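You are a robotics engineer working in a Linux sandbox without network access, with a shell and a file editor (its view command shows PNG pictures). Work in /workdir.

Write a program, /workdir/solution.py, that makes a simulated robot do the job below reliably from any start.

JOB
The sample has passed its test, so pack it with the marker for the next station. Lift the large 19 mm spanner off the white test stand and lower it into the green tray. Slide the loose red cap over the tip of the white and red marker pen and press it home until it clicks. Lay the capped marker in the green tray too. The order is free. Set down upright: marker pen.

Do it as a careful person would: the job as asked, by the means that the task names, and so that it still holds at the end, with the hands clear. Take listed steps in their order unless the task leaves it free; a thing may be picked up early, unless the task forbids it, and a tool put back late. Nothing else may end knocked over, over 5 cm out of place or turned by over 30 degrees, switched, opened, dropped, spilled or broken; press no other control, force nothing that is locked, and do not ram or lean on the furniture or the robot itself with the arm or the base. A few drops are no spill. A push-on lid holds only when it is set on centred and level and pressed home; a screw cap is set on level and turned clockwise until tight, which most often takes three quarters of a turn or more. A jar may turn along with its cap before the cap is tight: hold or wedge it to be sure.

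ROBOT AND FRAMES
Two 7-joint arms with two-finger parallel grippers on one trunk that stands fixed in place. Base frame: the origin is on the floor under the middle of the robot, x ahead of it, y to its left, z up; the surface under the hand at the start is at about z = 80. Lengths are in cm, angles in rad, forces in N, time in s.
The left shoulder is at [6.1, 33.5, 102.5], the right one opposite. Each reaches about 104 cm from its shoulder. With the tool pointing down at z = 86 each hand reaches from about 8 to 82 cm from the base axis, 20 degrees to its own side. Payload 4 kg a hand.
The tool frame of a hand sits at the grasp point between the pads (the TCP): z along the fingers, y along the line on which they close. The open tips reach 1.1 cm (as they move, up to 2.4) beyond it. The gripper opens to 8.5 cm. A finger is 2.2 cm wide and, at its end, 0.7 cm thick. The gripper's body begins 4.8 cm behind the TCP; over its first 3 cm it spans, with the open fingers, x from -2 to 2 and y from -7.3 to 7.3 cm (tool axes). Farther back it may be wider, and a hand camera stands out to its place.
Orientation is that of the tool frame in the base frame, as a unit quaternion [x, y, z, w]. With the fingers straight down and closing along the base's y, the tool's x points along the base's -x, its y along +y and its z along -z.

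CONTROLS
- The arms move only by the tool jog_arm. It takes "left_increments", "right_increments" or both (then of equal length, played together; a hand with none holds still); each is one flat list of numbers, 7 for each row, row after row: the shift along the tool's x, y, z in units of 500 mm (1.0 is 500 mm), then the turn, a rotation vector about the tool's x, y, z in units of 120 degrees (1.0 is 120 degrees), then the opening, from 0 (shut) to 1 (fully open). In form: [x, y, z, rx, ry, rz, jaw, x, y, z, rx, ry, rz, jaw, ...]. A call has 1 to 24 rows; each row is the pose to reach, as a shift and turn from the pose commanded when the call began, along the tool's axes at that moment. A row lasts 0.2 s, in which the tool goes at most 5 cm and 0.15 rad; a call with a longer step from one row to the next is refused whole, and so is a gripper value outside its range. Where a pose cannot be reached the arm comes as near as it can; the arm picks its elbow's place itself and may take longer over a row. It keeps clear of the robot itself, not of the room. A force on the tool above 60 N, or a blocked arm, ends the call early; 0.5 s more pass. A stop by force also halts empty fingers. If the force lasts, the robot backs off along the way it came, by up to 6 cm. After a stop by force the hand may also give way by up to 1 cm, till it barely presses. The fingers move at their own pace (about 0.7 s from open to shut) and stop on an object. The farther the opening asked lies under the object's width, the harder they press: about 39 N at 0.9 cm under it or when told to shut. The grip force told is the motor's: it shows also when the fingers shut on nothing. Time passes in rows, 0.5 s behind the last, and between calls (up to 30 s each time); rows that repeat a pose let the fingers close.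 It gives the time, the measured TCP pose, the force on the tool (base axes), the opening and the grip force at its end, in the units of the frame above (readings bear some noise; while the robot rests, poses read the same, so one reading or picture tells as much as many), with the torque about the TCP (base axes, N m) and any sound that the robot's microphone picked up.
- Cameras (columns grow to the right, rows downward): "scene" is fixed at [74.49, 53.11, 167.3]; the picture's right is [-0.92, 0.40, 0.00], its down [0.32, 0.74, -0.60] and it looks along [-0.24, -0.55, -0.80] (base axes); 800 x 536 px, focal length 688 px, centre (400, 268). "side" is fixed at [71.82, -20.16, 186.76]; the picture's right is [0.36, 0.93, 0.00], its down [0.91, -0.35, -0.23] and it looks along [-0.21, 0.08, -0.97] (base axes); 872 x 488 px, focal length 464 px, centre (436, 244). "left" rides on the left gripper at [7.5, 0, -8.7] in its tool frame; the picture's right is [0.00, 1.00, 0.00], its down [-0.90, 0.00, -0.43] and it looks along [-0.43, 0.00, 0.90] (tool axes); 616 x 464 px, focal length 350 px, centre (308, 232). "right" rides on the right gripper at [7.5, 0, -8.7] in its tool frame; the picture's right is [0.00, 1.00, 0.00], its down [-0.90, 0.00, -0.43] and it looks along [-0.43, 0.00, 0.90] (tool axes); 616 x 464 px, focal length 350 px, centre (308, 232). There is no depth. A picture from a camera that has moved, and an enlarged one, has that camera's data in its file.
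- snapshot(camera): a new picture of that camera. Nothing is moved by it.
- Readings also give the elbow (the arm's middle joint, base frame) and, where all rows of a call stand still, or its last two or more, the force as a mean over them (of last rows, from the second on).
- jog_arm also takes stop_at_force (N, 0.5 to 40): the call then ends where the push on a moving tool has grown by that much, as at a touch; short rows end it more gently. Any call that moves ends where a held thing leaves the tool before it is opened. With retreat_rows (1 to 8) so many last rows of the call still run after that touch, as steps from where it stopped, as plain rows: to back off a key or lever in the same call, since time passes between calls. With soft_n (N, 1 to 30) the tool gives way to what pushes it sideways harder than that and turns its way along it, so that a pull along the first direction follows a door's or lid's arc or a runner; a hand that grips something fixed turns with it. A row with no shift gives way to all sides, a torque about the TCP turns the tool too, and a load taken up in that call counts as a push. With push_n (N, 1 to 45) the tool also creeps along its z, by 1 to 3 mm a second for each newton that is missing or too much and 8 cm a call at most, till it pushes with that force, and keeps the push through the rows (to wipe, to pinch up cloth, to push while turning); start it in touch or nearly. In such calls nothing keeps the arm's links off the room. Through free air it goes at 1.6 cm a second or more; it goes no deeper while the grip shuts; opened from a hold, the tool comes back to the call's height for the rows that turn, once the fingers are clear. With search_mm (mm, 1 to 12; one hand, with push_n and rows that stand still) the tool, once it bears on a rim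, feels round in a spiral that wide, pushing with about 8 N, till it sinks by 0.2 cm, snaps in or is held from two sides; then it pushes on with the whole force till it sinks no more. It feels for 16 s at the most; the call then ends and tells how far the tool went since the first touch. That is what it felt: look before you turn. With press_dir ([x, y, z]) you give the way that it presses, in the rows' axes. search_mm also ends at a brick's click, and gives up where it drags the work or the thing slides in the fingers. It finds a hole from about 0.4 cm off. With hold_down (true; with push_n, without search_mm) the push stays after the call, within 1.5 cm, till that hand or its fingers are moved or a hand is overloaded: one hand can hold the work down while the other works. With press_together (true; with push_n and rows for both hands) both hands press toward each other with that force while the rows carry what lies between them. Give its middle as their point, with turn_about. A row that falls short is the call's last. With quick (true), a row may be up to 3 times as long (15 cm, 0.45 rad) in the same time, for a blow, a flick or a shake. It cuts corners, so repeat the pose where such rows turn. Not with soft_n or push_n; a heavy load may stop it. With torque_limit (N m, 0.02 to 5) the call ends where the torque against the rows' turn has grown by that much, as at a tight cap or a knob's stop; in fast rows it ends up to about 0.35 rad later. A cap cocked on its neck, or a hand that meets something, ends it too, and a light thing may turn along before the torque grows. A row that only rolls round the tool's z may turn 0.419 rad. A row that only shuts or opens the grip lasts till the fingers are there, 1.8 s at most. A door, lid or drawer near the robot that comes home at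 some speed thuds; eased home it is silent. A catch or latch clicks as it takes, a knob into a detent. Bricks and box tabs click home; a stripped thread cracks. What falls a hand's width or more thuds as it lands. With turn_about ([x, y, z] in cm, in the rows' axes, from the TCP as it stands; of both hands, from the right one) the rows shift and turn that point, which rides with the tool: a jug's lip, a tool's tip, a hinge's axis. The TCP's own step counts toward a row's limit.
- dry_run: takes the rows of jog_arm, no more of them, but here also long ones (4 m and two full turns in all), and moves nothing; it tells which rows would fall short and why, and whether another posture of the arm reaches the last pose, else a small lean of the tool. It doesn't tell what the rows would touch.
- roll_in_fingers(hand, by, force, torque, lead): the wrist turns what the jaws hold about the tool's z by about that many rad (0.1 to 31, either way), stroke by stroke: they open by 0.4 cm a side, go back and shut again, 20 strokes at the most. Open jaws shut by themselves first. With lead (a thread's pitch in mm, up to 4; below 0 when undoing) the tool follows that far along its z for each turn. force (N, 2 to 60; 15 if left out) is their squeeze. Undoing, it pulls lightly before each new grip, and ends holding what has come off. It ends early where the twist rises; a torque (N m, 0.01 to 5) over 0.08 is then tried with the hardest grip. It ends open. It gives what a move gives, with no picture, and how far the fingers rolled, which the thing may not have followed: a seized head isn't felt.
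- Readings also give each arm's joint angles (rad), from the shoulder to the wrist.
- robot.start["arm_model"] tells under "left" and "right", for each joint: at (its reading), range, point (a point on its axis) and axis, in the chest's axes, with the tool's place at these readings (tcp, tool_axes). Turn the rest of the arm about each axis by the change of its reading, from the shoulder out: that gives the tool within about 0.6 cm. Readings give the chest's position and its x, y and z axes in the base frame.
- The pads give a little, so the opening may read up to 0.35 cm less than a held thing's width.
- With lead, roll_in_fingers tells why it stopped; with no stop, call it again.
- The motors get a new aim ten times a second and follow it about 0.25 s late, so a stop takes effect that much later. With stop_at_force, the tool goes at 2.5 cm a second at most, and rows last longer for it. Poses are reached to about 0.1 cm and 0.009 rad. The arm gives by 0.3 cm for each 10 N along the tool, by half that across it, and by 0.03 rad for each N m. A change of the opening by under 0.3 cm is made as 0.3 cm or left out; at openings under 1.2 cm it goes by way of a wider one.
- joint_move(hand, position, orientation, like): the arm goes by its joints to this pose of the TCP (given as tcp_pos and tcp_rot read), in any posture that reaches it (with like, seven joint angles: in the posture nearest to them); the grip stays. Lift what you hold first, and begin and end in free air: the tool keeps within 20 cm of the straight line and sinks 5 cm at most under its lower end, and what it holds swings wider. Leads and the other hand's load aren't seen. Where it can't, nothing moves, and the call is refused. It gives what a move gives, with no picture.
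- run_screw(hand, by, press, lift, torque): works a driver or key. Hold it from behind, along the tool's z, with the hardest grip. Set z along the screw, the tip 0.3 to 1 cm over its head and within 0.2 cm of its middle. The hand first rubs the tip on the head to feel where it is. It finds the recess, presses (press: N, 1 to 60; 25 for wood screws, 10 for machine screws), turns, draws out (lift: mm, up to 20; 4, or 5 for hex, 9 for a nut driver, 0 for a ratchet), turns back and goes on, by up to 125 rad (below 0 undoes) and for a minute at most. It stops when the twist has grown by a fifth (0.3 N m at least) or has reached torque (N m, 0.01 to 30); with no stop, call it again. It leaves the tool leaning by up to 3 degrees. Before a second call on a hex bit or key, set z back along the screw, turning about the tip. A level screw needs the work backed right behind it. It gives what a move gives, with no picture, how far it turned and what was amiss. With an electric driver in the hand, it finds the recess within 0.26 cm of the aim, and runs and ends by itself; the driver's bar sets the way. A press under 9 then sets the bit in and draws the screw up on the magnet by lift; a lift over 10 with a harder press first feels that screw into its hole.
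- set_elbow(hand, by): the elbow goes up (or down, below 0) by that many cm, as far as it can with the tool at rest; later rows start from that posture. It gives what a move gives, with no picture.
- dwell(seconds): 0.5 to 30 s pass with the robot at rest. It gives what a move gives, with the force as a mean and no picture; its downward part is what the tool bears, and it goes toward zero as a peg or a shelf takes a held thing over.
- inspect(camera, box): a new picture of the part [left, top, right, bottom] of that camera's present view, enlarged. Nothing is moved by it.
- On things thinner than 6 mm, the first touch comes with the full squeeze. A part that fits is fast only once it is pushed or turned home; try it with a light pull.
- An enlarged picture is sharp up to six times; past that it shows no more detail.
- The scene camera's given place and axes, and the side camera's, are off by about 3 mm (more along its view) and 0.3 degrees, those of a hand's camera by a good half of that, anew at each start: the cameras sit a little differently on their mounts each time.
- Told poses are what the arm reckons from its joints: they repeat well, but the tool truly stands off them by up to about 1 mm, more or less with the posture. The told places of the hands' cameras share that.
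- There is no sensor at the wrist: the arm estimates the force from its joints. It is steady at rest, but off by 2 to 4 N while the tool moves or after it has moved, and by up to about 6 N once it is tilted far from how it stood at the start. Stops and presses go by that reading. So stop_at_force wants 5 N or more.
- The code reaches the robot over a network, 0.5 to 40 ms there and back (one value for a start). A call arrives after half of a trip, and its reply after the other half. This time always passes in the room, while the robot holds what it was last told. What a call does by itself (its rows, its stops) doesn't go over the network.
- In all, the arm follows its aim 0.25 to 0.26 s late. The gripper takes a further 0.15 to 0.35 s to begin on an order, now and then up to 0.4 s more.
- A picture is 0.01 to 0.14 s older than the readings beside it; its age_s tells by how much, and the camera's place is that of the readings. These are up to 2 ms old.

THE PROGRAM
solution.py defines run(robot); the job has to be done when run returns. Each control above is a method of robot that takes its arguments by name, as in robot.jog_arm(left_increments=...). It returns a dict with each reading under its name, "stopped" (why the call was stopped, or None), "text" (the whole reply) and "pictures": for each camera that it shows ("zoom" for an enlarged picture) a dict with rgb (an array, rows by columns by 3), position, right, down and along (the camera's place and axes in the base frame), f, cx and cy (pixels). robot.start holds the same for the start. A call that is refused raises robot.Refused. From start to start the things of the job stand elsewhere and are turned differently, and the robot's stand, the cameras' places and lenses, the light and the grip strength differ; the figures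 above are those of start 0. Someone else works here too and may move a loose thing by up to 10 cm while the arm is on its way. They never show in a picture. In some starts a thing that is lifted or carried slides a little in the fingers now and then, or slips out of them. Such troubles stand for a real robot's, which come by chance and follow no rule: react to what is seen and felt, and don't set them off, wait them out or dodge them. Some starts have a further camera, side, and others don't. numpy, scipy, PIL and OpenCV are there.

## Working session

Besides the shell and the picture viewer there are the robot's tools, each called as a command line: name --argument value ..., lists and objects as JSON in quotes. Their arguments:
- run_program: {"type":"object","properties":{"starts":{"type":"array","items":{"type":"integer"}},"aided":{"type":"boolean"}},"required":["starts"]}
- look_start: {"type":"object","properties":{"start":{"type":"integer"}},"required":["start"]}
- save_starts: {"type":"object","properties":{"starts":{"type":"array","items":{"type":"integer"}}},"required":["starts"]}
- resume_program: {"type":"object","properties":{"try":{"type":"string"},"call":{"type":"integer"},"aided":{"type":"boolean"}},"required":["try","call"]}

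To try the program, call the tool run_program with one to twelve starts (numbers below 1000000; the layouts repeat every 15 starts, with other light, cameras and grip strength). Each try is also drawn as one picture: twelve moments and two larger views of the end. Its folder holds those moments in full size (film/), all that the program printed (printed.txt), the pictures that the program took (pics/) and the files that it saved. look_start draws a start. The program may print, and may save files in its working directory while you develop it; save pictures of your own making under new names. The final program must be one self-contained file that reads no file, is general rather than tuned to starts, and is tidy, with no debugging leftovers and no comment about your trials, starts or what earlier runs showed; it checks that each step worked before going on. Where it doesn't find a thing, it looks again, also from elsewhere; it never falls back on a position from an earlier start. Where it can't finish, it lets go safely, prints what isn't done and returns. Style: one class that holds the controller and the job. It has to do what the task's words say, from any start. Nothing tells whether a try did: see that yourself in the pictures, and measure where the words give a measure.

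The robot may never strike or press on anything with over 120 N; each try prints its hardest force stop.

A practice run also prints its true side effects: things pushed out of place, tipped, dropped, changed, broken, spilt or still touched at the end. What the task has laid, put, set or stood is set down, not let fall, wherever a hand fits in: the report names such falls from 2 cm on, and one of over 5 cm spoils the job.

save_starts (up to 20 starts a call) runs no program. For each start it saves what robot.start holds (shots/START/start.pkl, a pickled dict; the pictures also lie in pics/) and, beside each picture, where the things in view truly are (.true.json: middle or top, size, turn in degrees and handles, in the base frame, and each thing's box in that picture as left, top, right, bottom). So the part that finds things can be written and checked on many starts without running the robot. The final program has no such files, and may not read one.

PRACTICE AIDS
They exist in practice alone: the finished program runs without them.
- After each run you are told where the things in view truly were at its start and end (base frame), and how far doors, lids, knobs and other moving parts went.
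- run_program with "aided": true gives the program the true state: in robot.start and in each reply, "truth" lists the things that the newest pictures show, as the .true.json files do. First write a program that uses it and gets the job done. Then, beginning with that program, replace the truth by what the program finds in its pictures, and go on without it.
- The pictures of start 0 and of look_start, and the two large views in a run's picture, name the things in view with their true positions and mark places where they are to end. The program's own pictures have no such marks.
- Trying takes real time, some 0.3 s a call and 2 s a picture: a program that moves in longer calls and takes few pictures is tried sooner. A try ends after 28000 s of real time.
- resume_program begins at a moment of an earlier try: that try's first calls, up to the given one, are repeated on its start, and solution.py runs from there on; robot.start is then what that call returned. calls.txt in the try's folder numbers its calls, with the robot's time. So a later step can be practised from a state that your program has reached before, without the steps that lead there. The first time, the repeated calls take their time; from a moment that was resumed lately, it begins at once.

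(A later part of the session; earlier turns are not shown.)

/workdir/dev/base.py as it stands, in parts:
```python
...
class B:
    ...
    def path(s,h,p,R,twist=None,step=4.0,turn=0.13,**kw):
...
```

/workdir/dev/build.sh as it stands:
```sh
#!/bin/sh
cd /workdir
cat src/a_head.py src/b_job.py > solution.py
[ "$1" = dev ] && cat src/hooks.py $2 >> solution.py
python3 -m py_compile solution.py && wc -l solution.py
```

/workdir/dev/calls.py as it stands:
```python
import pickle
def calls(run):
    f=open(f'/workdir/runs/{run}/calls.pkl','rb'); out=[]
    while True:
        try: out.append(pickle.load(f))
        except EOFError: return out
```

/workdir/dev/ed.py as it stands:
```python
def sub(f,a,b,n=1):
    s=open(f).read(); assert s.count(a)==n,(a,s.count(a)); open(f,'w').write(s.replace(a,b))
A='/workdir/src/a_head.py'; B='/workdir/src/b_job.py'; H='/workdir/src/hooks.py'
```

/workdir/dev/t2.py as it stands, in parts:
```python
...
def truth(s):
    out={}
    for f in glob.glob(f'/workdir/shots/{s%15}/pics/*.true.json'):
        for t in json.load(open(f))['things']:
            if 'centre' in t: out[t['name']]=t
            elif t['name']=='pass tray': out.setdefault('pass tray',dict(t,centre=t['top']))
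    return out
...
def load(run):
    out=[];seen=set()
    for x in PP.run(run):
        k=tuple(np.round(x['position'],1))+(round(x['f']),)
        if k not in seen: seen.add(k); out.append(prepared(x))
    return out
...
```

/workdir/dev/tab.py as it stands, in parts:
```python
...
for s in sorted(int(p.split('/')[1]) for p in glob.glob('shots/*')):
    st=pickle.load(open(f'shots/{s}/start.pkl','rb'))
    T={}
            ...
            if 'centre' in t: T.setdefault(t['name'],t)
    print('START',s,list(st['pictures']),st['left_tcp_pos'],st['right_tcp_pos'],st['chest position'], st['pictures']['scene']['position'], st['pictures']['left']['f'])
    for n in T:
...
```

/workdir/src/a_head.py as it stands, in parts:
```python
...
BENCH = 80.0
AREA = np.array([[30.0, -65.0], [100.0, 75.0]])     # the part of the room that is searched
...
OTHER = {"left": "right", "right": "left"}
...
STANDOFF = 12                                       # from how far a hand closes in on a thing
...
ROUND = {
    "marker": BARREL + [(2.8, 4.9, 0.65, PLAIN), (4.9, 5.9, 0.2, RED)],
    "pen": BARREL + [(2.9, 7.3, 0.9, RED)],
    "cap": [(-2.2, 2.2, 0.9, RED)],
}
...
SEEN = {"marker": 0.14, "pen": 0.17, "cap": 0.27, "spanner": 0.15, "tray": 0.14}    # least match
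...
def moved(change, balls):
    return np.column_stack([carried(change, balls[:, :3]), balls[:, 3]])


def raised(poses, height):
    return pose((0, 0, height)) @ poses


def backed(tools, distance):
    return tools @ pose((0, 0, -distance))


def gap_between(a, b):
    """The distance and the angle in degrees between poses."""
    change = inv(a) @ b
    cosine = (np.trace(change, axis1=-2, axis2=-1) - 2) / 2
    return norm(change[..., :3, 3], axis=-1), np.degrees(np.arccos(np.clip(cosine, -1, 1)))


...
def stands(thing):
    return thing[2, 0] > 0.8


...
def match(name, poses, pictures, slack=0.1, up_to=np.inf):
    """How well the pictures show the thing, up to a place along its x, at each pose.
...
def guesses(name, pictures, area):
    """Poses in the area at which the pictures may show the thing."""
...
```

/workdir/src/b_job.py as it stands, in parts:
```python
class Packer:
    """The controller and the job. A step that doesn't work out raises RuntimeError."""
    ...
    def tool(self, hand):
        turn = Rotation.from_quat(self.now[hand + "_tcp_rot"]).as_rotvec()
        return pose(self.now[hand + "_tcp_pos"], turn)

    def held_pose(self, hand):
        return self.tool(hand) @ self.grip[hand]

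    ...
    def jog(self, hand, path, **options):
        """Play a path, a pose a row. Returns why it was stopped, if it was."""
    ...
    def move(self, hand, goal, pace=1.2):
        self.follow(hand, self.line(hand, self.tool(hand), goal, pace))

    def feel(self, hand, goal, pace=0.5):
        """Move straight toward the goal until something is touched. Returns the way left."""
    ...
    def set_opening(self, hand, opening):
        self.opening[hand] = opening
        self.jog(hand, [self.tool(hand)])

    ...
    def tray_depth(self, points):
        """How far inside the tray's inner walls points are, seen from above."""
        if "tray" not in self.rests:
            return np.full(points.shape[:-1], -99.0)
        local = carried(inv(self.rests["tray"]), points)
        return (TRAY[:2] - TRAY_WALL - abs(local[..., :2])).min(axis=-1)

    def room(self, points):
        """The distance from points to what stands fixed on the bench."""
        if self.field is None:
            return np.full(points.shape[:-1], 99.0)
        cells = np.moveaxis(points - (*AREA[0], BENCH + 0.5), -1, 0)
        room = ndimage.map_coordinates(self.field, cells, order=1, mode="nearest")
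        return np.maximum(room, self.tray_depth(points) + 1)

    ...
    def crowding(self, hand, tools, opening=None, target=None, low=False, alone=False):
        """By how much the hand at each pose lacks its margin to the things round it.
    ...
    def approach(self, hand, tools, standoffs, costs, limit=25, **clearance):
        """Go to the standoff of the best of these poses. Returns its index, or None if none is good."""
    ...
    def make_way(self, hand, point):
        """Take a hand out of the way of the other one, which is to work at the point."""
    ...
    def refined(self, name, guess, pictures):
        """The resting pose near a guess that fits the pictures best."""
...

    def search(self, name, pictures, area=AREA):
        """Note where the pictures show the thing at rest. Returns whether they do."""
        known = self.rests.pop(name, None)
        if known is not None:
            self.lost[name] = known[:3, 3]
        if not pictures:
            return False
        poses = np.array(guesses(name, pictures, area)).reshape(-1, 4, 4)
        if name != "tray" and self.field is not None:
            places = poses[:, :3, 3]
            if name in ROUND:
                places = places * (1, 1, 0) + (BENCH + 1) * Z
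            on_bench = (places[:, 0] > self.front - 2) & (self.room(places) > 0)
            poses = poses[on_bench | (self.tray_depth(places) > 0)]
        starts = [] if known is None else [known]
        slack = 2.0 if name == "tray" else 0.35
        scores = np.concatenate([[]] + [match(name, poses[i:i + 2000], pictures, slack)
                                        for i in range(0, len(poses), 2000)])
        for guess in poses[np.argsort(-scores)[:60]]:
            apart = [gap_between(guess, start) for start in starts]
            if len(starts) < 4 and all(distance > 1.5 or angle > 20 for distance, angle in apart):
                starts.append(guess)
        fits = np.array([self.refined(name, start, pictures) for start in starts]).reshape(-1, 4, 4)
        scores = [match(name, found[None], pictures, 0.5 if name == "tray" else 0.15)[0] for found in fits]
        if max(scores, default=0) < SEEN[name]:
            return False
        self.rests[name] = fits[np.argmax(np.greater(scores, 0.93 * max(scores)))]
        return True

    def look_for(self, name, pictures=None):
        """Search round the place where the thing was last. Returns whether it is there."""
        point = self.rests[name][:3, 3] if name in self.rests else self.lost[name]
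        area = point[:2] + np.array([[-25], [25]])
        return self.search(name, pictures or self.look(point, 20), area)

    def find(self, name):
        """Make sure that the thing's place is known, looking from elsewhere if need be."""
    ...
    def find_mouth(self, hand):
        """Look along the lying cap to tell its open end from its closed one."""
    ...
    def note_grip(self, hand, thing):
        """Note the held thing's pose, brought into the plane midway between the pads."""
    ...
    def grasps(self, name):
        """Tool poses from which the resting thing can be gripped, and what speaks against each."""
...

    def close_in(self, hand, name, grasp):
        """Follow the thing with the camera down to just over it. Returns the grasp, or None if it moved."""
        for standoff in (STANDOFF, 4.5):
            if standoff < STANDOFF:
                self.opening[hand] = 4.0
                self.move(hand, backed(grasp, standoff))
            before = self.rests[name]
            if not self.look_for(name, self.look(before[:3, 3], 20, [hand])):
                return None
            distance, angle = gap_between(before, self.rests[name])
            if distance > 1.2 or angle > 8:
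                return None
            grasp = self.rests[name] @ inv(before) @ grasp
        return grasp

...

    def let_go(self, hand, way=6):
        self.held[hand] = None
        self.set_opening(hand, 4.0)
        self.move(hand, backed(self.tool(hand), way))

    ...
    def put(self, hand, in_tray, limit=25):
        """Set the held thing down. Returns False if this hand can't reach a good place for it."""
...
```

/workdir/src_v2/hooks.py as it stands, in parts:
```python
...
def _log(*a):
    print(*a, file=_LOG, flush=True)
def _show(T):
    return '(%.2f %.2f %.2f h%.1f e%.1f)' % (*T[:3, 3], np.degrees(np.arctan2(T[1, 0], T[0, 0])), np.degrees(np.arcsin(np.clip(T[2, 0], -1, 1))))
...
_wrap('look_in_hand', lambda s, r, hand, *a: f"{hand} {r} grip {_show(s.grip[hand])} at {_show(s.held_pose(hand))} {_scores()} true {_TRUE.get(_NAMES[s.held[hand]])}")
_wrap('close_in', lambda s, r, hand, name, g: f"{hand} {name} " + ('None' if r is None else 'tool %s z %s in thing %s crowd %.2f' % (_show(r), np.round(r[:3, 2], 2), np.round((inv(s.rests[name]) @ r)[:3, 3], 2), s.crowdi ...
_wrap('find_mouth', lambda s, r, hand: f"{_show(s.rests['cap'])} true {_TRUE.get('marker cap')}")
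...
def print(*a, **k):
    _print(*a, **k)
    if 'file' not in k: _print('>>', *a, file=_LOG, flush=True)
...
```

View /workdir/dev/m.png

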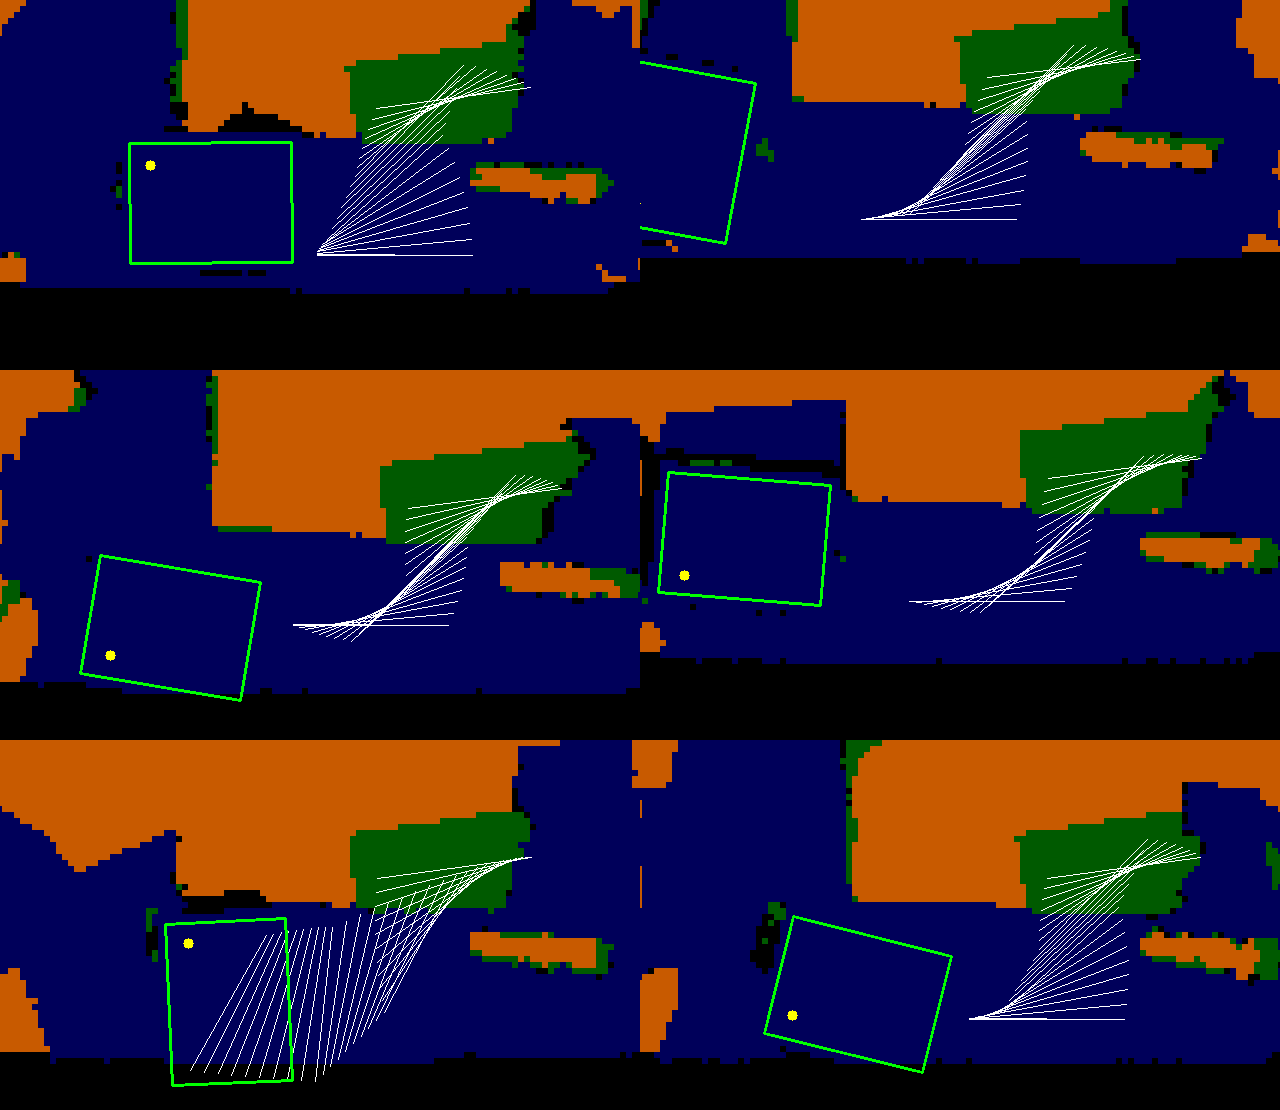

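```bash
cd /workdir/dev; python3 - <<'E'
from ed import *
s=open(B).read()
a=s.index('    def search(self, name, pictures, area=AREA):'); b=s.index('    def look_for(self')
s=s[:a]+'''    def candidates(self, name, pictures, area):
        """The few most likely poses, each unlike the others, of the thing in the area."""
        poses = np.array(guesses(name, pictures, area)).reshape(-1, 4, 4)
        if name != "tray" and self.field is not None:
            places = poses[:, :3, 3]
            if name in ROUND:
                places = places * (1, 1, 0) + (BENCH + 1) * Z
            on_bench = (places[:, 0] > self.front - 2) & (self.room(places) > 0)
            poses = poses[on_bench | (self.tray_depth(places) > 0)]
        slack = 2.0 if name == "tray" else 0.35
        scores = [match(name, poses[i:i + 2000], pictures, slack) for i in range(0, len(poses), 2000)]
        chosen = []
        for guess in poses[np.argsort(-np.concatenate([[], *scores]))[:60]]:
            apart = [gap_between(guess, other) for other in chosen]
            if len(chosen) < 4 and all(distance > 1.5 or angle > 20 for distance, angle in apart):
                chosen.append(guess)
        return chosen

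    def search(self, name, pictures, area=AREA):
        """Note where the pictures show the thing at rest: where it was, or else in the area, if any.

        Returns whether they do.
        """
        def tried(guess):
            found = self.refined(name, guess, pictures)
            return match(name, found[None], pictures, 0.5 if name == "tray" else 0.15)[0], found

        fits = []
        if name in self.rests:
            known = self.rests.pop(name)
            self.lost[name] = known[:3, 3]
            fits = [tried(known)] if pictures else []
        if pictures and area is not None and not (fits and fits[0][0] > 1.4 * SEEN[name]):
            fits += [tried(guess) for guess in self.candidates(name, pictures, area)]
        scores = np.array([score for score, _ in fits])
        if scores.max(initial=0) < SEEN[name]:
            return False
        self.rests[name] = fits[np.argmax(scores > 0.9 * scores.max())][1]
        return True

'''+s[b:]
a=s.index('    def close_in(self, hand, name, grasp):'); b=s.index('    def let_go(self')
s=s[:a]+'''    def close_in(self, hand, name, grasp, looks):
        """Come down to just over the thing, with up to two looks. Returns the grasp, or None if it moved."""
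        for look, standoff in enumerate((STANDOFF, 4.5)):
            if look:
                self.opening[hand] = 4.0
                self.move(hand, backed(grasp, standoff))
            if look < looks:
                before = self.rests[name]
                pictures = self.look(before[:3, 3], 20, [hand])
                if not (self.search(name, pictures, None) if look else self.look_for(name, pictures)):
                    return None
                distance, angle = gap_between(before, self.rests[name])
                if distance > 1.2 or angle > 8:
                    return None
                grasp = self.rests[name] @ inv(before) @ grasp
        return grasp

    def pick(self, hand, name, limit=25):
        """Lift a thing. Returns False if this hand has no good way to grip it."""
        if self.held[hand] and not self.put(hand, False):
            raise RuntimeError(f"the {hand} hand isn't free")
        for looks in (2, 2, 2, 1, 1, 0):
            self.find(name)
            self.make_way(OTHER[hand], self.rests[name][:3, 3])
            if name == "cap" and hand == "left" and not stands(self.rests[name]):
                self.find_mouth(hand)
            tools, costs = self.grasps(name)
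            self.opening[hand] = 6.5
            index = self.approach(hand, tools, backed(tools, STANDOFF), costs, limit, opening=3.0, target=name)
            if index is None:
                return False
            grasp = self.close_in(hand, name, tools[index], looks)
            if grasp is not None:
                break
            self.move(hand, backed(tools[index], STANDOFF))
        thing = self.rests.pop(name)
        self.lost[name] = thing[:3, 3]
        self.set_down.discard(name)
        self.failed.append(grasp)
        fingers = self.crowding(hand, backed(grasp, np.arange(4.0)), 4.0, name, low=True).max()
        opening = self.opening[hand] = max(4.0 - 2 * fingers, 2.6)
        self.jog(hand, [backed(grasp, 4.5)] * 2)
        rest = self.feel(hand, grasp)
        if rest > 0.7:
            raise RuntimeError(f"the fingers met something on their way to the {name}")
        self.move(hand, backed(grasp, rest + 0.15 * (rest > 0)))
        self.set_opening(hand, 0.0)
        if not 1.0 < self.now[hand + "_width"] < 2.3:
            self.set_opening(hand, opening)
            raise RuntimeError(f"the {hand} hand didn't get hold of the {name}")
        self.failed.pop()
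        self.held[hand] = name
        self.note_grip(hand, thing)
        self.move(hand, raised(self.tool(hand), 2.5), 0.6)
        return True

'''+s[b:]
open(B,'w').write(s)
sub(B,'''        fingers = self.crowding(hand, backed(grasp, np.arange(4.0)), 4.0, name, low=True).max()
        opening = self.opening[hand] = max(4.0 - 2 * fingers, 2.6)
        self.jog(hand, [backed(grasp, 4.5)] * 2)
''','''        crowding = self.crowding(hand, grasp[None], 4.0, name, low=True)[0]
        opening = self.opening[hand] = max(4.0 - 2 * crowding, 2.6)
        self.move(hand, backed(grasp, 4.5))
''')
sub(H,"lambda s, r, hand, name, g:","lambda s, r, hand, name, g, l:")
E
cat > ../src/x_drop.py <<'E'

# ---------------- injected drops (practice only) ----------------
import os as _os
_START = int(_os.getcwd().rstrip('/').split('start')[-1].split('/')[0]) if 'start' in _os.getcwd() else -1
_PLAN = PLAN
_plain_follow = Packer.follow
_count = {}
def _follow(self, hand, path):
    name = self.held[hand]
    if name and len(path) > 6:
        key = (name, hand); _count[key] = _count.get(key, 0) + 1
        for n, h, k, share in _PLAN.get(self._layout, []):
            if (n, h, k) == (name, hand, _count[key]):
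                cut = max(int(share * len(path)), 1)
                _plain_follow(self, hand, path[:cut])
                _log('   INJECT drop', name, _show(self.held_pose(hand)))
                self.now = self.robot.jog_arm(**{hand + '_increments': [0, 0, 0, 0, 0, 0, 0.45] * 4})
                self.set_opening(hand, 0.0)
    _plain_follow(self, hand, path)
Packer.follow = _follow
_plain_init = Packer.__init__
_LAYOUTS = LAYOUTS
def _init(self, robot):
    _plain_init(self, robot)
    self._layout = int(np.argmin(norm(np.array(_LAYOUTS) - robot.start['left_tcp_pos'], axis=1)))
    _log('layout', self._layout, _os.getcwd())
Packer.__init__ = _init
E
cat > inject.sh <<'E'
#!/bin/sh
# usage: inject.sh "{layout: [(name, hand, nth long carry, share), ...]}"
cd /workdir
python3 - "$1" <<'P'
import sys,pickle
L=[pickle.load(open(f'shots/{s}/start.pkl','rb'))['left_tcp_pos'] for s in range(15)]
s=open('src/x_drop.py').read().replace('= PLAN','= '+sys.argv[1]).replace('= LAYOUTS','= '+repr([list(map(float,l)) for l in L]))
open('/tmp/x_drop.py','w').write(s)
P
dev/build.sh dev /tmp/x_drop.py
E
chmod +x inject.sh; sed -i '/^_START/d' ../src/x_drop.py; python3 - <<'E'
from calls import calls
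import pickle
print(calls('017_start16')[0][3]['left_tcp_pos'], pickle.load(open('/workdir/shots/1/start.pkl','rb'))['left_tcp_pos'])
print(calls('017_start20')[0][3]['left_tcp_pos'], pickle.load(open('/workdir/shots/5/start.pkl','rb'))['left_tcp_pos'])
print(calls('017_start29')[0][3]['left_tcp_pos'], pickle.load(open('/workdir/shots/14/start.pkl','rb'))['left_tcp_pos'])
E
```

```text
Traceback (most recent call last):
  File "<stdin>", line 3, in <module>
KeyError: 'left_tcp_pos'
```

```bash
cd /workdir/dev; python3 - <<'E'
from calls import calls
import pickle
for r,s in (('017_start16',1),('017_start20',5),('017_start29',14)):
    print([c for c in calls(r) if c[1]=='jog_arm'][0][3]['right_tcp_pos'], pickle.load(open(f'/workdir/shots/{s}/start.pkl','rb'))['right_tcp_pos'])
E
```

```text
[43.57, -14.67, 105.69] [33.11, -54.82, 110.88]
[46.64, -27.73, 104.45] [29.21, -58.9, 109.29]
[40.94, -20.94, 108.81] [39.49, -23.52, 113.96]
```

```bash
cd /workdir/dev; python3 - <<'E'
from ed import *
f='/workdir/src/x_drop.py'
s=open(f).read(); a=s.index('_plain_init = ')
s=s[:a]+'''_plain_survey = Packer.survey
_LAYOUTS = LAYOUTS
def _survey(self):
    _plain_survey(self)
    self._layout = int(np.argmin(norm(np.array(_LAYOUTS) - [*self.rests['tray'][:2, 3], *self.rests['spanner'][:2, 3]], axis=1)))
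    _log('layout', self._layout, _os.getcwd())
Packer.survey = _survey
'''
open(f,'w').write(s)
sub('/workdir/dev/inject.sh',"L=[pickle.load(open(f'shots/{s}/start.pkl','rb'))['left_tcp_pos'] for s in range(15)]","sys.path.insert(0,'dev'); from t2 import truth\nL=[truth(s)['pass tray']['centre'][:2]+truth(s)['spanner']['centre'][:2] for s in range(15)]")
E
python3 - <<'E'
import sys; sys.path.insert(0,'/workdir/dev')
from t2 import truth
for s in range(15): t=truth(s); print(s,t['pass tray']['centre'][:2],t['pass tray']['yaw'],t['spanner']['centre'][:2],end=' | ')
E
./inject.sh "{0:[('spanner','right',1,0.35)], 2:[('spanner','right',1,0.55)], 4:[('pen','left',1,0.99)], 6:[('spanner','left',1,0.6)], 7:[('pen','left',1,0.75)], 9:[('spanner','left',1,0.85),('marker','right',1,0.8)]}"
```

```text
0 [56.3, 21.8] 8.0 [78.2, -27.9] | 1 [69.2, 46.3] -10.0 [83.2, -17.9] | 2 [55.9, 22.0] -10.0 [78.2, -27.9] | 3 [55.9, 38.4] -71.0 [78.2, -17.9] | 4 [53.2, 24.9] 90.0 [78.2, -22.9] | 5 [60.7, 17.7] 91.0 [78.2, -22.9] | 6 [61.3, 13.9] 68.0 [83.2, -27.9] | 7 [62.6, 37.1] -17.0 [73.2, -22.9] | 8 [51.6, 24.6] -99.0 [73.2, -27.9] | 9 [57.5, 35.8] -25.0 [73.2, -27.9] | 10 [52.2, 16.6] 76.0 [73.2, -27.9] | 11 [50.9, 14.7] -177.0 [73.2, -22.9] | 12 [62.5, 34.2] -176.0 [78.2, -22.9] | 13 [71.0, 32.5] 160.0 [83.2, -27.9] | 14 [66.0, 35.0] -95.0 [78.2, -27.9] | 1388 solution.py
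```

run_program --starts '[15,17,19,21,22,24]' --aided true

```text
start 15: the program ran to its end; ended at 709 s after 521 calls; force stops 0; side effects: marker/cap is still touched; picture: runs/018_start15/film.png
truly, at the start (base frame, cm): spanner middle [78.2, -27.9, 85.6], turned -82.0 degrees; pass tray top [56.3, 21.8, 80.4], turned 8.0 degrees; marker pen middle [61.9, -6.9, 80.9], turned -90.0 degrees; bottle cap middle [64.7, -38.0, 88.8], turned -98.0 degrees; bottle cap middle [65.2, -33.0, 88.8], turned -123.0 degrees; chrome electrolyte bottle middle [64.7, -38.0, 84.7], turned -98.0 degrees; nickel electrolyte bottle middle [65.2, -33.0, 84.7], turned -123.0 degrees; water beaker middle [64.0, -43.4, 83.1], turned -138.0 degrees; waste beaker middle [63.5, -49.6, 83.1], turned -140.0 degrees; marker cap middle [55.9, -17.0, 82.2], turned -90.0 degrees; test cell middle [81.3, -30.4, 97.1], slid to -0.2 (shut -0.2, open 0.4); pass tray middle [56.3, 21.8, 83.0], turned 8.0 degrees; rubber pad middle [77.5, -28.8, 84.5], turned -90.0 degrees; test head middle [87.0, -28.7, 101.9], slid to 9.0 (shut 0.0, open 10.0); balance knob middle [72.4, -8.3, 86.5], turned to 0.0 degrees (shut -120.0, open 120.0); test stand middle [84.1, -24.7, 94.4], turned -90.0 degrees
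truly, at the end (base frame, cm): spanner middle [56.0, 21.7, 80.9], turned -24.0 degrees; pass tray top [56.4, 21.9, 80.4], turned 8.0 degrees; marker pen middle [70.6, -5.8, 80.9], turned -90.0 degrees; marker cap middle [54.0, 4.9, 86.0], turned -24.0 degrees; pass tray middle [56.4, 21.9, 83.0], turned 8.0 degrees; save key middle [73.4, 5.0, 85.7], slid to -0.0 (shut 0.0, open 0.2); start key middle [73.3, 3.1, 85.7], slid to -0.0 (shut 0.0, open 0.2); stop key middle [73.7, 5.0, 87.9], slid to -0.0 (shut 0.0, open 0.2); mode key middle [73.3, 1.3, 85.7], slid to -0.0 (shut 0.0, open 0.2); end point knob middle [72.5, -1.9, 86.3], turned to 0.0 degrees (shut -60.0, open 60.0); list key middle [73.5, 1.3, 87.9], slid to -0.0 (shut 0.0, open 0.2); bottle cap middle [64.7, -38.0, 88.8], turned -98.0 degrees; reset button middle [72.4, -5.7, 86.0], slid to -0.0 (shut 0.0, open 0.2); bottle cap middle [65.2, -33.0, 88.8], turned -123.0 degrees; left tilt foot middle [73.4, 15.5, 81.9], turned to -0.0 degrees (shut 0.0, open 95.0); balance knob middle [72.4, -8.3, 86.5], turned to 0.0 degrees (shut -120.0, open 120.0)
truly, parts that move: test cell slides from -2 (shut) to 4 (open) mm: -2 at the start, -2 to -2 on the way, -2 at the end; test head slides from 0 (shut) to 100 (open) mm: 90 at the start, 90 to 90 on the way, 90 at the end; balance knob turns from -120 (shut) to 120 (open) degrees: 0 at the start, 0 to 0 on the way, 0 at the end; stop key slides from 0 (shut) to 2 (open) mm: -0 at the start, -0 to -0 on the way, -0 at the end; list key slides from 0 (shut) to 2 (open) mm: -0 at the start, -0 to -0 on the way, -0 at the end; save key slides from 0 (shut) to 2 (open) mm: -0 at the start, -0 to -0 on the way, -0 at the end; start key slides from 0 (shut) to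 2 (open) mm: -0 at the start, -0 to -0 on the way, -0 at the end; mode key slides from 0 (shut) to 2 (open) mm: -0 at the start, -0 to -0 on the way, -0 at the end
Setback: the right hand has no free way.
Setback: the right hand didn't get hold of the marker.
Setback: the marker is nowhere to be seen.
Setback: the marker is nowhere to be seen.
Setback: the marker is nowhere to be seen.
Setback: the marker is nowhere to be seen.
Setback: the marker is nowhere to be seen.
Setback: the spanner slipped out of the right hand.
Setback: the spanner slipped out of the right hand.
Setback: the marker is nowhere to be seen.
Setback: the marker is nowhere to be seen.
Setback: the marker is nowhere to be seen.
Setback: the marker is nowhere to be seen.
Setback: the marker is nowhere to be seen.
Setback: the marker is nowhere to be seen.
         ~~~~~~~~~~~~~~~~^^
  File "solution.py", line 1277, in work
    self.empty_hands()
    ~~~~~~~~~~~~~~~~^^
  File "solution.py", line 1268, in empty_hands
    self.attempt(self.put, hand, False)
    ~~~~~~~~~~~~^^^^^^^^^^^^^^^^^^^^^^^
  File "solution.py", line 1253, in attempt
    step(*arguments)
    ~~~~^^^^^^^^^^^^
  File "solution.py", line 1329, in wrapped
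    result = plain(self, *a, **k)
  File "solution.py", line 1062, in put
    index = self.approach(hand, tools, raised(tools, hover), costs + 1 + tools[:, 2, 2], limit + looks)
  File "solution.py", line 667, in approach
    self.follow(hand, path)
    ~~~~~~~~~~~^^^^^^^^^^^^
  File "solution.py", line 1380, in _follow
    _plain_follow(self, hand, path)
    ~~~~~~~~~~~~~^^^^^^^^^^^^^^^^^^
  File "solution.py", line 448, in follow
    trouble = self.jog(hand, path)
  File "solution.py", line 427, in jog
    self.now = self.robot.jog_arm(**self.rows(hand, rows), **options)
               ~~~~~~~~~~~~~~~~~~^^^^^^^^^^^^^^^^^^^^^^^^^^^^^^^^^^^^
  File "solution.py", line 1312, in call
    if s.n > 520: raise SystemError('too many calls')
                  ^^^^^^^^^^^^^^^^^^^^^^^^^^^^^^^^^^^
SystemError: too many calls

calls 521 pictures 151 time 709.4

start 17: the program ran to its end; ended at 220 s after 131 calls; force stops 0; side effects: none; picture: runs/018_start17/film.png
truly, at the start (base frame, cm): spanner middle [78.2, -27.9, 85.6], turned -82.0 degrees; pass tray top [55.9, 22.0, 80.4], turned -10.0 degrees; marker pen middle [61.9, -6.9, 80.9], turned -90.0 degrees; pass tray middle [55.9, 22.0, 83.0], turned -10.0 degrees; marker cap middle [55.9, -17.0, 82.2], turned -90.0 degrees; bottle cap middle [65.2, -33.0, 88.8], turned -123.0 degrees; stop key middle [73.7, 5.0, 87.9], slid to -0.0 (shut 0.0, open 0.2); save key middle [73.4, 5.0, 85.7], slid to -0.0 (shut 0.0, open 0.2); list key middle [73.5, 1.3, 87.9], slid to -0.0 (shut 0.0, open 0.2); bottle cap middle [64.7, -38.0, 88.8], turned -98.0 degrees; start key middle [73.3, 3.1, 85.7], slid to -0.0 (shut 0.0, open 0.2); left tilt foot middle [73.4, 15.5, 81.9], turned to -0.0 degrees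 (shut 0.0, open 95.0); mode key middle [73.3, 1.3, 85.7], slid to -0.0 (shut 0.0, open 0.2); end point knob middle [72.5, -1.9, 86.3], turned to 0.0 degrees (shut -60.0, open 60.0); nickel electrolyte bottle middle [65.2, -33.0, 84.7], turned -123.0 degrees; chrome electrolyte bottle middle [64.7, -38.0, 84.7], turned -98.0 degrees
truly, at the end (base frame, cm): spanner middle [55.6, 22.2, 80.9], turned -42.0 degrees; pass tray top [55.9, 22.0, 80.4], turned -10.0 degrees; marker pen middle [66.8, 26.2, 86.3], turned 81.0 degrees; bottle cap middle [64.7, -38.0, 88.8], turned -98.0 degrees; bottle cap middle [65.2, -33.0, 88.8], turned -123.0 degrees; marker cap middle [66.7, 26.2, 91.4], turned -63.0 degrees; chrome electrolyte bottle middle [64.7, -38.0, 84.7], turned -98.0 degrees; nickel electrolyte bottle middle [65.2, -33.0, 84.7], turned -123.0 degrees; water beaker middle [64.0, -43.4, 83.1], turned -138.0 degrees; test cell middle [81.3, -30.4, 97.1], slid to -0.2 (shut -0.2, open 0.4); waste beaker middle [63.5, -49.6, 83.1], turned -140.0 degrees; test head middle [87.0, -28.7, 101.9], slid to 9.0 (shut 0.0, open 10.0); pass tray middle [55.9, 22.0, 83.0], turned -10.0 degrees; rubber pad middle [77.5, -28.8, 84.5], turned -90.0 degrees; pipette plunger middle [76.0, 55.8, 81.5], slid to -0.0 (shut 0.0, open 1.5); left tilt foot middle [73.4, 15.5, 81.9], turned to -0.0 degrees (shut 0.0, open 95.0)
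truly, parts that move: stop key slides from 0 (shut) to 2 (open) mm: -0 at the start, -0 to -0 on the way, -0 at the end; save key slides from 0 (shut) to 2 (open) mm: -0 at the start, -0 to -0 on the way, -0 at the end; list key slides from 0 (shut) to 2 (open) mm: -0 at the start, -0 to -0 on the way, -0 at the end; start key slides from 0 (shut) to 2 (open) mm: -0 at the start, -0 to -0 on the way, -0 at the end; left tilt foot turns from 0 (shut) to 95 (open) degrees: -0 at the start, -0 to -0 on the way, -0 at the end; mode key slides from 0 (shut) to 2 (open) mm: -0 at the start, -0 to -0 on the way, -0 at the end; end point knob turns from -60 (shut) to 60 (open) degrees: 0 at the start, 0 to 0 on the way, 0 at the end; balance knob turns from -120 (shut) to 120 (open) degrees: 0 at the start, 0 to 0 on the way, 0 at the end
Setback: the spanner slipped out of the right hand.
Done.
calls 131 pictures 31 time 220.0

start 19: the program ran to its end; ended at 291 s after 184 calls; force stops 0; side effects: none; picture: runs/018_start19/film.png
truly, at the start (base frame, cm): spanner middle [78.2, -22.9, 85.6], turned -82.0 degrees; pass tray top [53.2, 24.9, 80.4], turned 90.0 degrees; marker pen middle [61.9, -1.9, 80.9], turned -90.0 degrees; pass tray middle [53.2, 24.9, 83.0], turned 90.0 degrees; marker cap middle [55.9, -12.0, 82.2], turned -90.0 degrees; bottle cap middle [65.2, -28.0, 88.8], turned -123.0 degrees; bottle cap middle [64.7, -33.0, 88.8], turned -98.0 degrees; nickel electrolyte bottle middle [65.2, -28.0, 84.7], turned -123.0 degrees; chrome electrolyte bottle middle [64.7, -33.0, 84.7], turned -98.0 degrees; stop key middle [73.7, 10.0, 87.9], slid to -0.0 (shut 0.0, open 0.2); save key middle [73.4, 10.0, 85.7], slid to -0.0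 (shut 0.0, open 0.2); list key middle [73.5, 6.3, 87.9], slid to -0.0 (shut 0.0, open 0.2); start key middle [73.3, 8.1, 85.7], slid to -0.0 (shut 0.0, open 0.2); mode key middle [73.3, 6.3, 85.7], slid to -0.0 (shut 0.0, open 0.2); water beaker middle [64.0, -38.3, 83.1], turned -138.0 degrees; left tilt foot middle [73.4, 20.5, 81.9], turned to -0.0 degrees (shut 0.0, open 95.0)
truly, at the end (base frame, cm): spanner middle [53.1, 25.6, 80.9], turned -57.0 degrees; pass tray top [53.2, 24.9, 80.4], turned 90.0 degrees; marker pen middle [59.3, 34.6, 86.3], turned 37.0 degrees; marker cap middle [59.1, 34.7, 91.4], turned -118.0 degrees; bottle cap middle [64.7, -33.0, 88.8], turned -98.0 degrees; bottle cap middle [65.2, -28.0, 88.8], turned -123.0 degrees; chrome electrolyte bottle middle [64.7, -33.0, 84.7], turned -98.0 degrees; water beaker middle [64.0, -38.3, 83.1], turned -138.0 degrees; waste beaker middle [63.5, -44.6, 83.1], turned -140.0 degrees; nickel electrolyte bottle middle [65.2, -28.0, 84.7], turned -123.0 degrees; test cell middle [81.3, -25.4, 97.1], slid to -0.2 (shut -0.2, open 0.4); pass tray middle [53.2, 24.9, 83.0], turned 90.0 degrees; test head middle [87.0, -23.6, 101.9], slid to 9.0 (shut 0.0, open 10.0); rubber pad middle [77.6, -23.8, 84.5], turned -90.0 degrees; left tilt foot middle [73.4, 20.5, 81.9], turned to -0.0 degrees (shut 0.0, open 95.0); handwheel middle [57.4, -75.0, 100.9], turned to -0.0 degrees (shut -1350.0, open 1560.0)
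truly, parts that move: stop key slides from 0 (shut) to 2 (open) mm: -0 at the start, -0 to -0 on the way, -0 at the end; save key slides from 0 (shut) to 2 (open) mm: -0 at the start, -0 to -0 on the way, -0 at the end; list key slides from 0 (shut) to 2 (open) mm: -0 at the start, -0 to -0 on the way, -0 at the end; start key slides from 0 (shut) to 2 (open) mm: -0 at the start, -0 to -0 on the way, -0 at the end; mode key slides from 0 (shut) to 2 (open) mm: -0 at the start, -0 to -0 on the way, -0 at the end; left tilt foot turns from 0 (shut) to 95 (open) degrees: -0 at the start, -0 to -0 on the way, -0 at the end; end point knob turns from -60 (shut) to 60 (open) degrees: 0 at the start, 0 to 0 on the way, 0 at the end; balance knob turns from -120 (shut) to 120 (open) degrees: 0 at the start, 0 to 0 on the way, 0 at the end
Setback: the pen slipped out of the left hand.
Done.
calls 184 pictures 41 time 290.8

start 21: the program ran to its end; ended at 252 s after 158 calls; force stops 0; side effects: none; picture: runs/018_start21/film.png
truly, at the start (base frame, cm): spanner middle [83.2, -27.9, 85.6], turned -82.0 degrees; pass tray top [61.3, 13.9, 80.4], turned 68.0 degrees; marker pen middle [66.9, -6.9, 80.9], turned -90.0 degrees; pass tray middle [61.3, 13.9, 83.0], turned 68.0 degrees; bottle cap middle [70.2, -33.0, 88.8], turned -123.0 degrees; bottle cap middle [69.7, -38.0, 88.8], turned -98.0 degrees; marker cap middle [60.9, -17.0, 82.2], turned -90.0 degrees; nickel electrolyte bottle middle [70.2, -33.0, 84.7], turned -123.0 degrees; chrome electrolyte bottle middle [69.7, -38.0, 84.7], turned -98.0 degrees; water beaker middle [69.0, -43.4, 83.1], turned -138.0 degrees; stop key middle [78.7, 5.0, 87.9], slid to -0.0 (shut 0.0,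 open 0.2); list key middle [78.5, 1.3, 87.9], slid to -0.0 (shut 0.0, open 0.2); save key middle [78.4, 5.0, 85.7], slid to -0.0 (shut 0.0, open 0.2); end point knob middle [77.5, -1.9, 86.3], turned to 0.0 degrees (shut -60.0, open 60.0); waste beaker middle [68.5, -49.6, 83.1], turned -140.0 degrees; start key middle [78.3, 3.1, 85.7], slid to -0.0 (shut 0.0, open 0.2)
truly, at the end (base frame, cm): spanner middle [61.2, 13.7, 80.9], turned 36.0 degrees; pass tray top [61.4, 13.9, 80.4], turned 68.0 degrees; marker pen middle [59.3, 24.9, 86.3], turned 32.0 degrees; marker cap middle [59.2, 24.9, 91.4], turned -127.0 degrees; bottle cap middle [69.7, -38.0, 88.8], turned -98.0 degrees; bottle cap middle [70.2, -33.0, 88.8], turned -123.0 degrees; chrome electrolyte bottle middle [69.7, -38.0, 84.7], turned -98.0 degrees; water beaker middle [69.0, -43.4, 83.1], turned -138.0 degrees; nickel electrolyte bottle middle [70.2, -33.0, 84.7], turned -123.0 degrees; waste beaker middle [68.5, -49.6, 83.1], turned -140.0 degrees; test cell middle [86.3, -30.4, 97.1], slid to -0.2 (shut -0.2, open 0.4); rubber pad middle [82.5, -28.8, 84.5], turned -90.0 degrees; test head middle [92.0, -28.7, 101.9], slid to 9.0 (shut 0.0, open 10.0); pass tray middle [61.4, 13.9, 83.0], turned 68.0 degrees; left tilt foot middle [78.4, 15.5, 81.9], turned to -0.0 degrees (shut 0.0, open 95.0); handwheel middle [62.4, -80.0, 100.9], turned to -0.0 degrees (shut -1350.0, open 1560.0)
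truly, parts that move: stop key slides from 0 (shut) to 2 (open) mm: -0 at the start, -0 to -0 on the way, -0 at the end; list key slides from 0 (shut) to 2 (open) mm: -0 at the start, -0 to -0 on the way, -0 at the end; save key slides from 0 (shut) to 2 (open) mm: -0 at the start, -0 to -0 on the way, -0 at the end; end point knob turns from -60 (shut) to 60 (open) degrees: 0 at the start, 0 to 0 on the way, 0 at the end; start key slides from 0 (shut) to 2 (open) mm: -0 at the start, -0 to -0 on the way, -0 at the end; mode key slides from 0 (shut) to 2 (open) mm: -0 at the start, -0 to -0 on the way, -0 at the end; left tilt foot turns from 0 (shut) to 95 (open) degrees: -0 at the start, -0 to -0 on the way, -0 at the end; reset button slides from 0 (shut) to 2 (open) mm: -0 at the start, -0 to -0 on the way, -0 at the end
Setback: the spanner slipped out of the left hand.
Done.
calls 158 pictures 35 time 251.7

start 22: the program ran to its end; ended at 231 s after 141 calls; force stops 0; side effects: none; picture: runs/018_start22/film.png
truly, at the start (base frame, cm): spanner middle [73.2, -22.9, 85.6], turned -82.0 degrees; pass tray top [62.6, 37.1, 80.4], turned -17.0 degrees; marker pen middle [56.9, -1.9, 80.9], turned -90.0 degrees; bottle cap middle [60.2, -28.0, 88.8], turned -123.0 degrees; marker cap middle [50.9, -12.0, 82.2], turned -90.0 degrees; bottle cap middle [59.7, -33.0, 88.8], turned -98.0 degrees; nickel electrolyte bottle middle [60.2, -28.0, 84.7], turned -123.0 degrees; chrome electrolyte bottle middle [59.7, -33.0, 84.7], turned -98.0 degrees; stop key middle [68.7, 10.0, 87.9], slid to -0.0 (shut 0.0, open 0.2); list key middle [68.5, 6.3, 87.9], slid to -0.0 (shut 0.0, open 0.2); save key middle [68.4, 10.0, 85.7], slid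 to -0.0 (shut 0.0, open 0.2); start key middle [68.3, 8.1, 85.7], slid to -0.0 (shut 0.0, open 0.2); water beaker middle [59.0, -38.4, 83.1], turned -138.0 degrees; mode key middle [68.3, 6.3, 85.7], slid to -0.0 (shut 0.0, open 0.2); end point knob middle [67.5, 3.1, 86.3], turned to 0.0 degrees (shut -60.0, open 60.0); left tilt foot middle [68.4, 20.5, 81.9], turned to -0.0 degrees (shut 0.0, open 95.0)
truly, at the end (base frame, cm): spanner middle [62.5, 36.9, 80.9], turned 15.0 degrees; pass tray top [62.6, 37.1, 80.4], turned -17.0 degrees; marker pen middle [55.3, 45.8, 86.3], turned 5.0 degrees; marker cap middle [55.2, 45.9, 91.4], turned -132.0 degrees; bottle cap middle [59.7, -33.0, 88.8], turned -98.0 degrees; bottle cap middle [60.2, -28.0, 88.8], turned -123.0 degrees; chrome electrolyte bottle middle [59.7, -33.0, 84.7], turned -98.0 degrees; water beaker middle [59.0, -38.4, 83.1], turned -138.0 degrees; test cell middle [76.3, -25.4, 97.1], slid to -0.2 (shut -0.2, open 0.4); waste beaker middle [58.5, -44.6, 83.1], turned -140.0 degrees; nickel electrolyte bottle middle [60.2, -28.0, 84.7], turned -123.0 degrees; pass tray middle [62.6, 37.1, 83.0], turned -17.0 degrees; test head middle [82.0, -23.7, 101.9], slid to 9.0 (shut 0.0, open 10.0); rubber pad middle [72.6, -23.8, 84.5], turned -90.0 degrees; left tilt foot middle [68.4, 20.5, 81.9], turned to -0.0 degrees (shut 0.0, open 95.0); anvil middle [52.8, -75.0, 112.9], slid to -0.0 (shut -3.0, open 3.5)
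truly, parts that move: stop key slides from 0 (shut) to 2 (open) mm: -0 at the start, -0 to -0 on the way, -0 at the end; list key slides from 0 (shut) to 2 (open) mm: -0 at the start, -0 to -0 on the way, -0 at the end; save key slides from 0 (shut) to 2 (open) mm: -0 at the start, -0 to -0 on the way, -0 at the end; start key slides from 0 (shut) to 2 (open) mm: -0 at the start, -0 to -0 on the way, -0 at the end; mode key slides from 0 (shut) to 2 (open) mm: -0 at the start, -0 to -0 on the way, -0 at the end; end point knob turns from -60 (shut) to 60 (open) degrees: 0 at the start, 0 to 0 on the way, 0 at the end; left tilt foot turns from 0 (shut) to 95 (open) degrees: -0 at the start, -0 to -0 on the way, -0 at the end; balance knob turns from -120 (shut) to 120 (open) degrees: 0 at the start, 0 to 0 on the way, 0 at the end
Setback: row 1 steps farther than a row can; nothing moved.
Done.
calls 141 pictures 30 time 231.1

start 24: the program ran to its end; ended at 311 s after 200 calls; force stops 0; side effects: none; picture: runs/018_start24/film.png
truly, at the start (base frame, cm): spanner middle [73.2, -27.9, 85.6], turned -82.0 degrees; pass tray top [57.5, 35.8, 80.4], turned -25.0 degrees; marker pen middle [56.9, -6.9, 80.9], turned -90.0 degrees; stop key middle [68.7, 5.0, 87.9], slid to -0.0 (shut 0.0, open 0.2); handwheel middle [52.4, -80.0, 100.9], turned to -0.0 degrees (shut -1350.0, open 1560.0); save key middle [68.4, 5.0, 85.7], slid to -0.0 (shut 0.0, open 0.2); list key middle [68.5, 1.3, 87.9], slid to -0.0 (shut 0.0, open 0.2); anvil middle [52.8, -80.0, 112.9], slid to -0.0 (shut -3.0, open 3.5); start key middle [68.3, 3.1, 85.7], slid to -0.0 (shut 0.0, open 0.2); mode key middle [68.3, 1.3, 85.7], slid to -0.0 (shut 0.0, open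 0.2); end point knob middle [67.5, -1.9, 86.3], turned to 0.0 degrees (shut -60.0, open 60.0); left tilt foot middle [68.4, 15.5, 81.9], turned to -0.0 degrees (shut 0.0, open 95.0); pass tray middle [57.5, 35.8, 83.0], turned -25.0 degrees; balance knob middle [67.4, -8.3, 86.5], turned to 0.0 degrees (shut -120.0, open 120.0); marker cap middle [50.9, -17.0, 82.2], turned -90.0 degrees; waste beaker middle [58.5, -49.6, 83.1], turned -140.0 degrees
truly, at the end (base frame, cm): spanner middle [57.3, 35.7, 80.9], turned 9.0 degrees; pass tray top [57.5, 35.8, 80.4], turned -25.0 degrees; marker pen middle [51.6, 45.7, 86.3], turned 115.0 degrees; marker cap middle [51.5, 45.6, 91.4], turned -60.0 degrees; bottle cap middle [59.7, -38.0, 88.8], turned -98.0 degrees; bottle cap middle [60.2, -33.0, 88.8], turned -123.0 degrees; test cell middle [76.3, -30.4, 97.1], slid to -0.2 (shut -0.2, open 0.4); chrome electrolyte bottle middle [59.7, -38.0, 84.7], turned -98.0 degrees; nickel electrolyte bottle middle [60.2, -33.0, 84.7], turned -123.0 degrees; water beaker middle [59.0, -43.4, 83.1], turned -138.0 degrees; test head middle [82.0, -28.7, 101.9], slid to 9.0 (shut 0.0, open 10.0); pass tray middle [57.5, 35.8, 83.0], turned -25.0 degrees; waste beaker middle [58.5, -49.6, 83.1], turned -140.0 degrees; rubber pad middle [72.5, -28.8, 84.5], turned -90.0 degrees; pipette plunger middle [71.0, 55.8, 81.5], slid to -0.0 (shut 0.0, open 1.5); test stand middle [79.1, -24.7, 94.4], turned -90.0 degrees
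truly, parts that move: stop key slides from 0 (shut) to 2 (open) mm: -0 at the start, -0 to -0 on the way, -0 at the end; handwheel turns from -1350 (shut) to 1560 (open) degrees: -0 at the start, -0 to -0 on the way, -0 at the end; save key slides from 0 (shut) to 2 (open) mm: -0 at the start, -0 to -0 on the way, -0 at the end; list key slides from 0 (shut) to 2 (open) mm: -0 at the start, -0 to -0 on the way, -0 at the end; anvil slides from -30 (shut) to 35 (open) mm: -0 at the start, -0 to -0 on the way, -0 at the end; start key slides from 0 (shut) to 2 (open) mm: -0 at the start, -0 to -0 on the way, -0 at the end; mode key slides from 0 (shut) to 2 (open) mm: -0 at the start, -0 to -0 on the way, -0 at the end; end point knob turns from -60 (shut) to 60 (open) degrees: 0 at the start, 0 to 0 on the way, 0 at the end
Setback: the marker slipped out of the right hand.
Setback: the spanner slipped out of the left hand.
Setback: the spanner slipped out of the left hand.
Done.
calls 200 pictures 44 time 310.9
```

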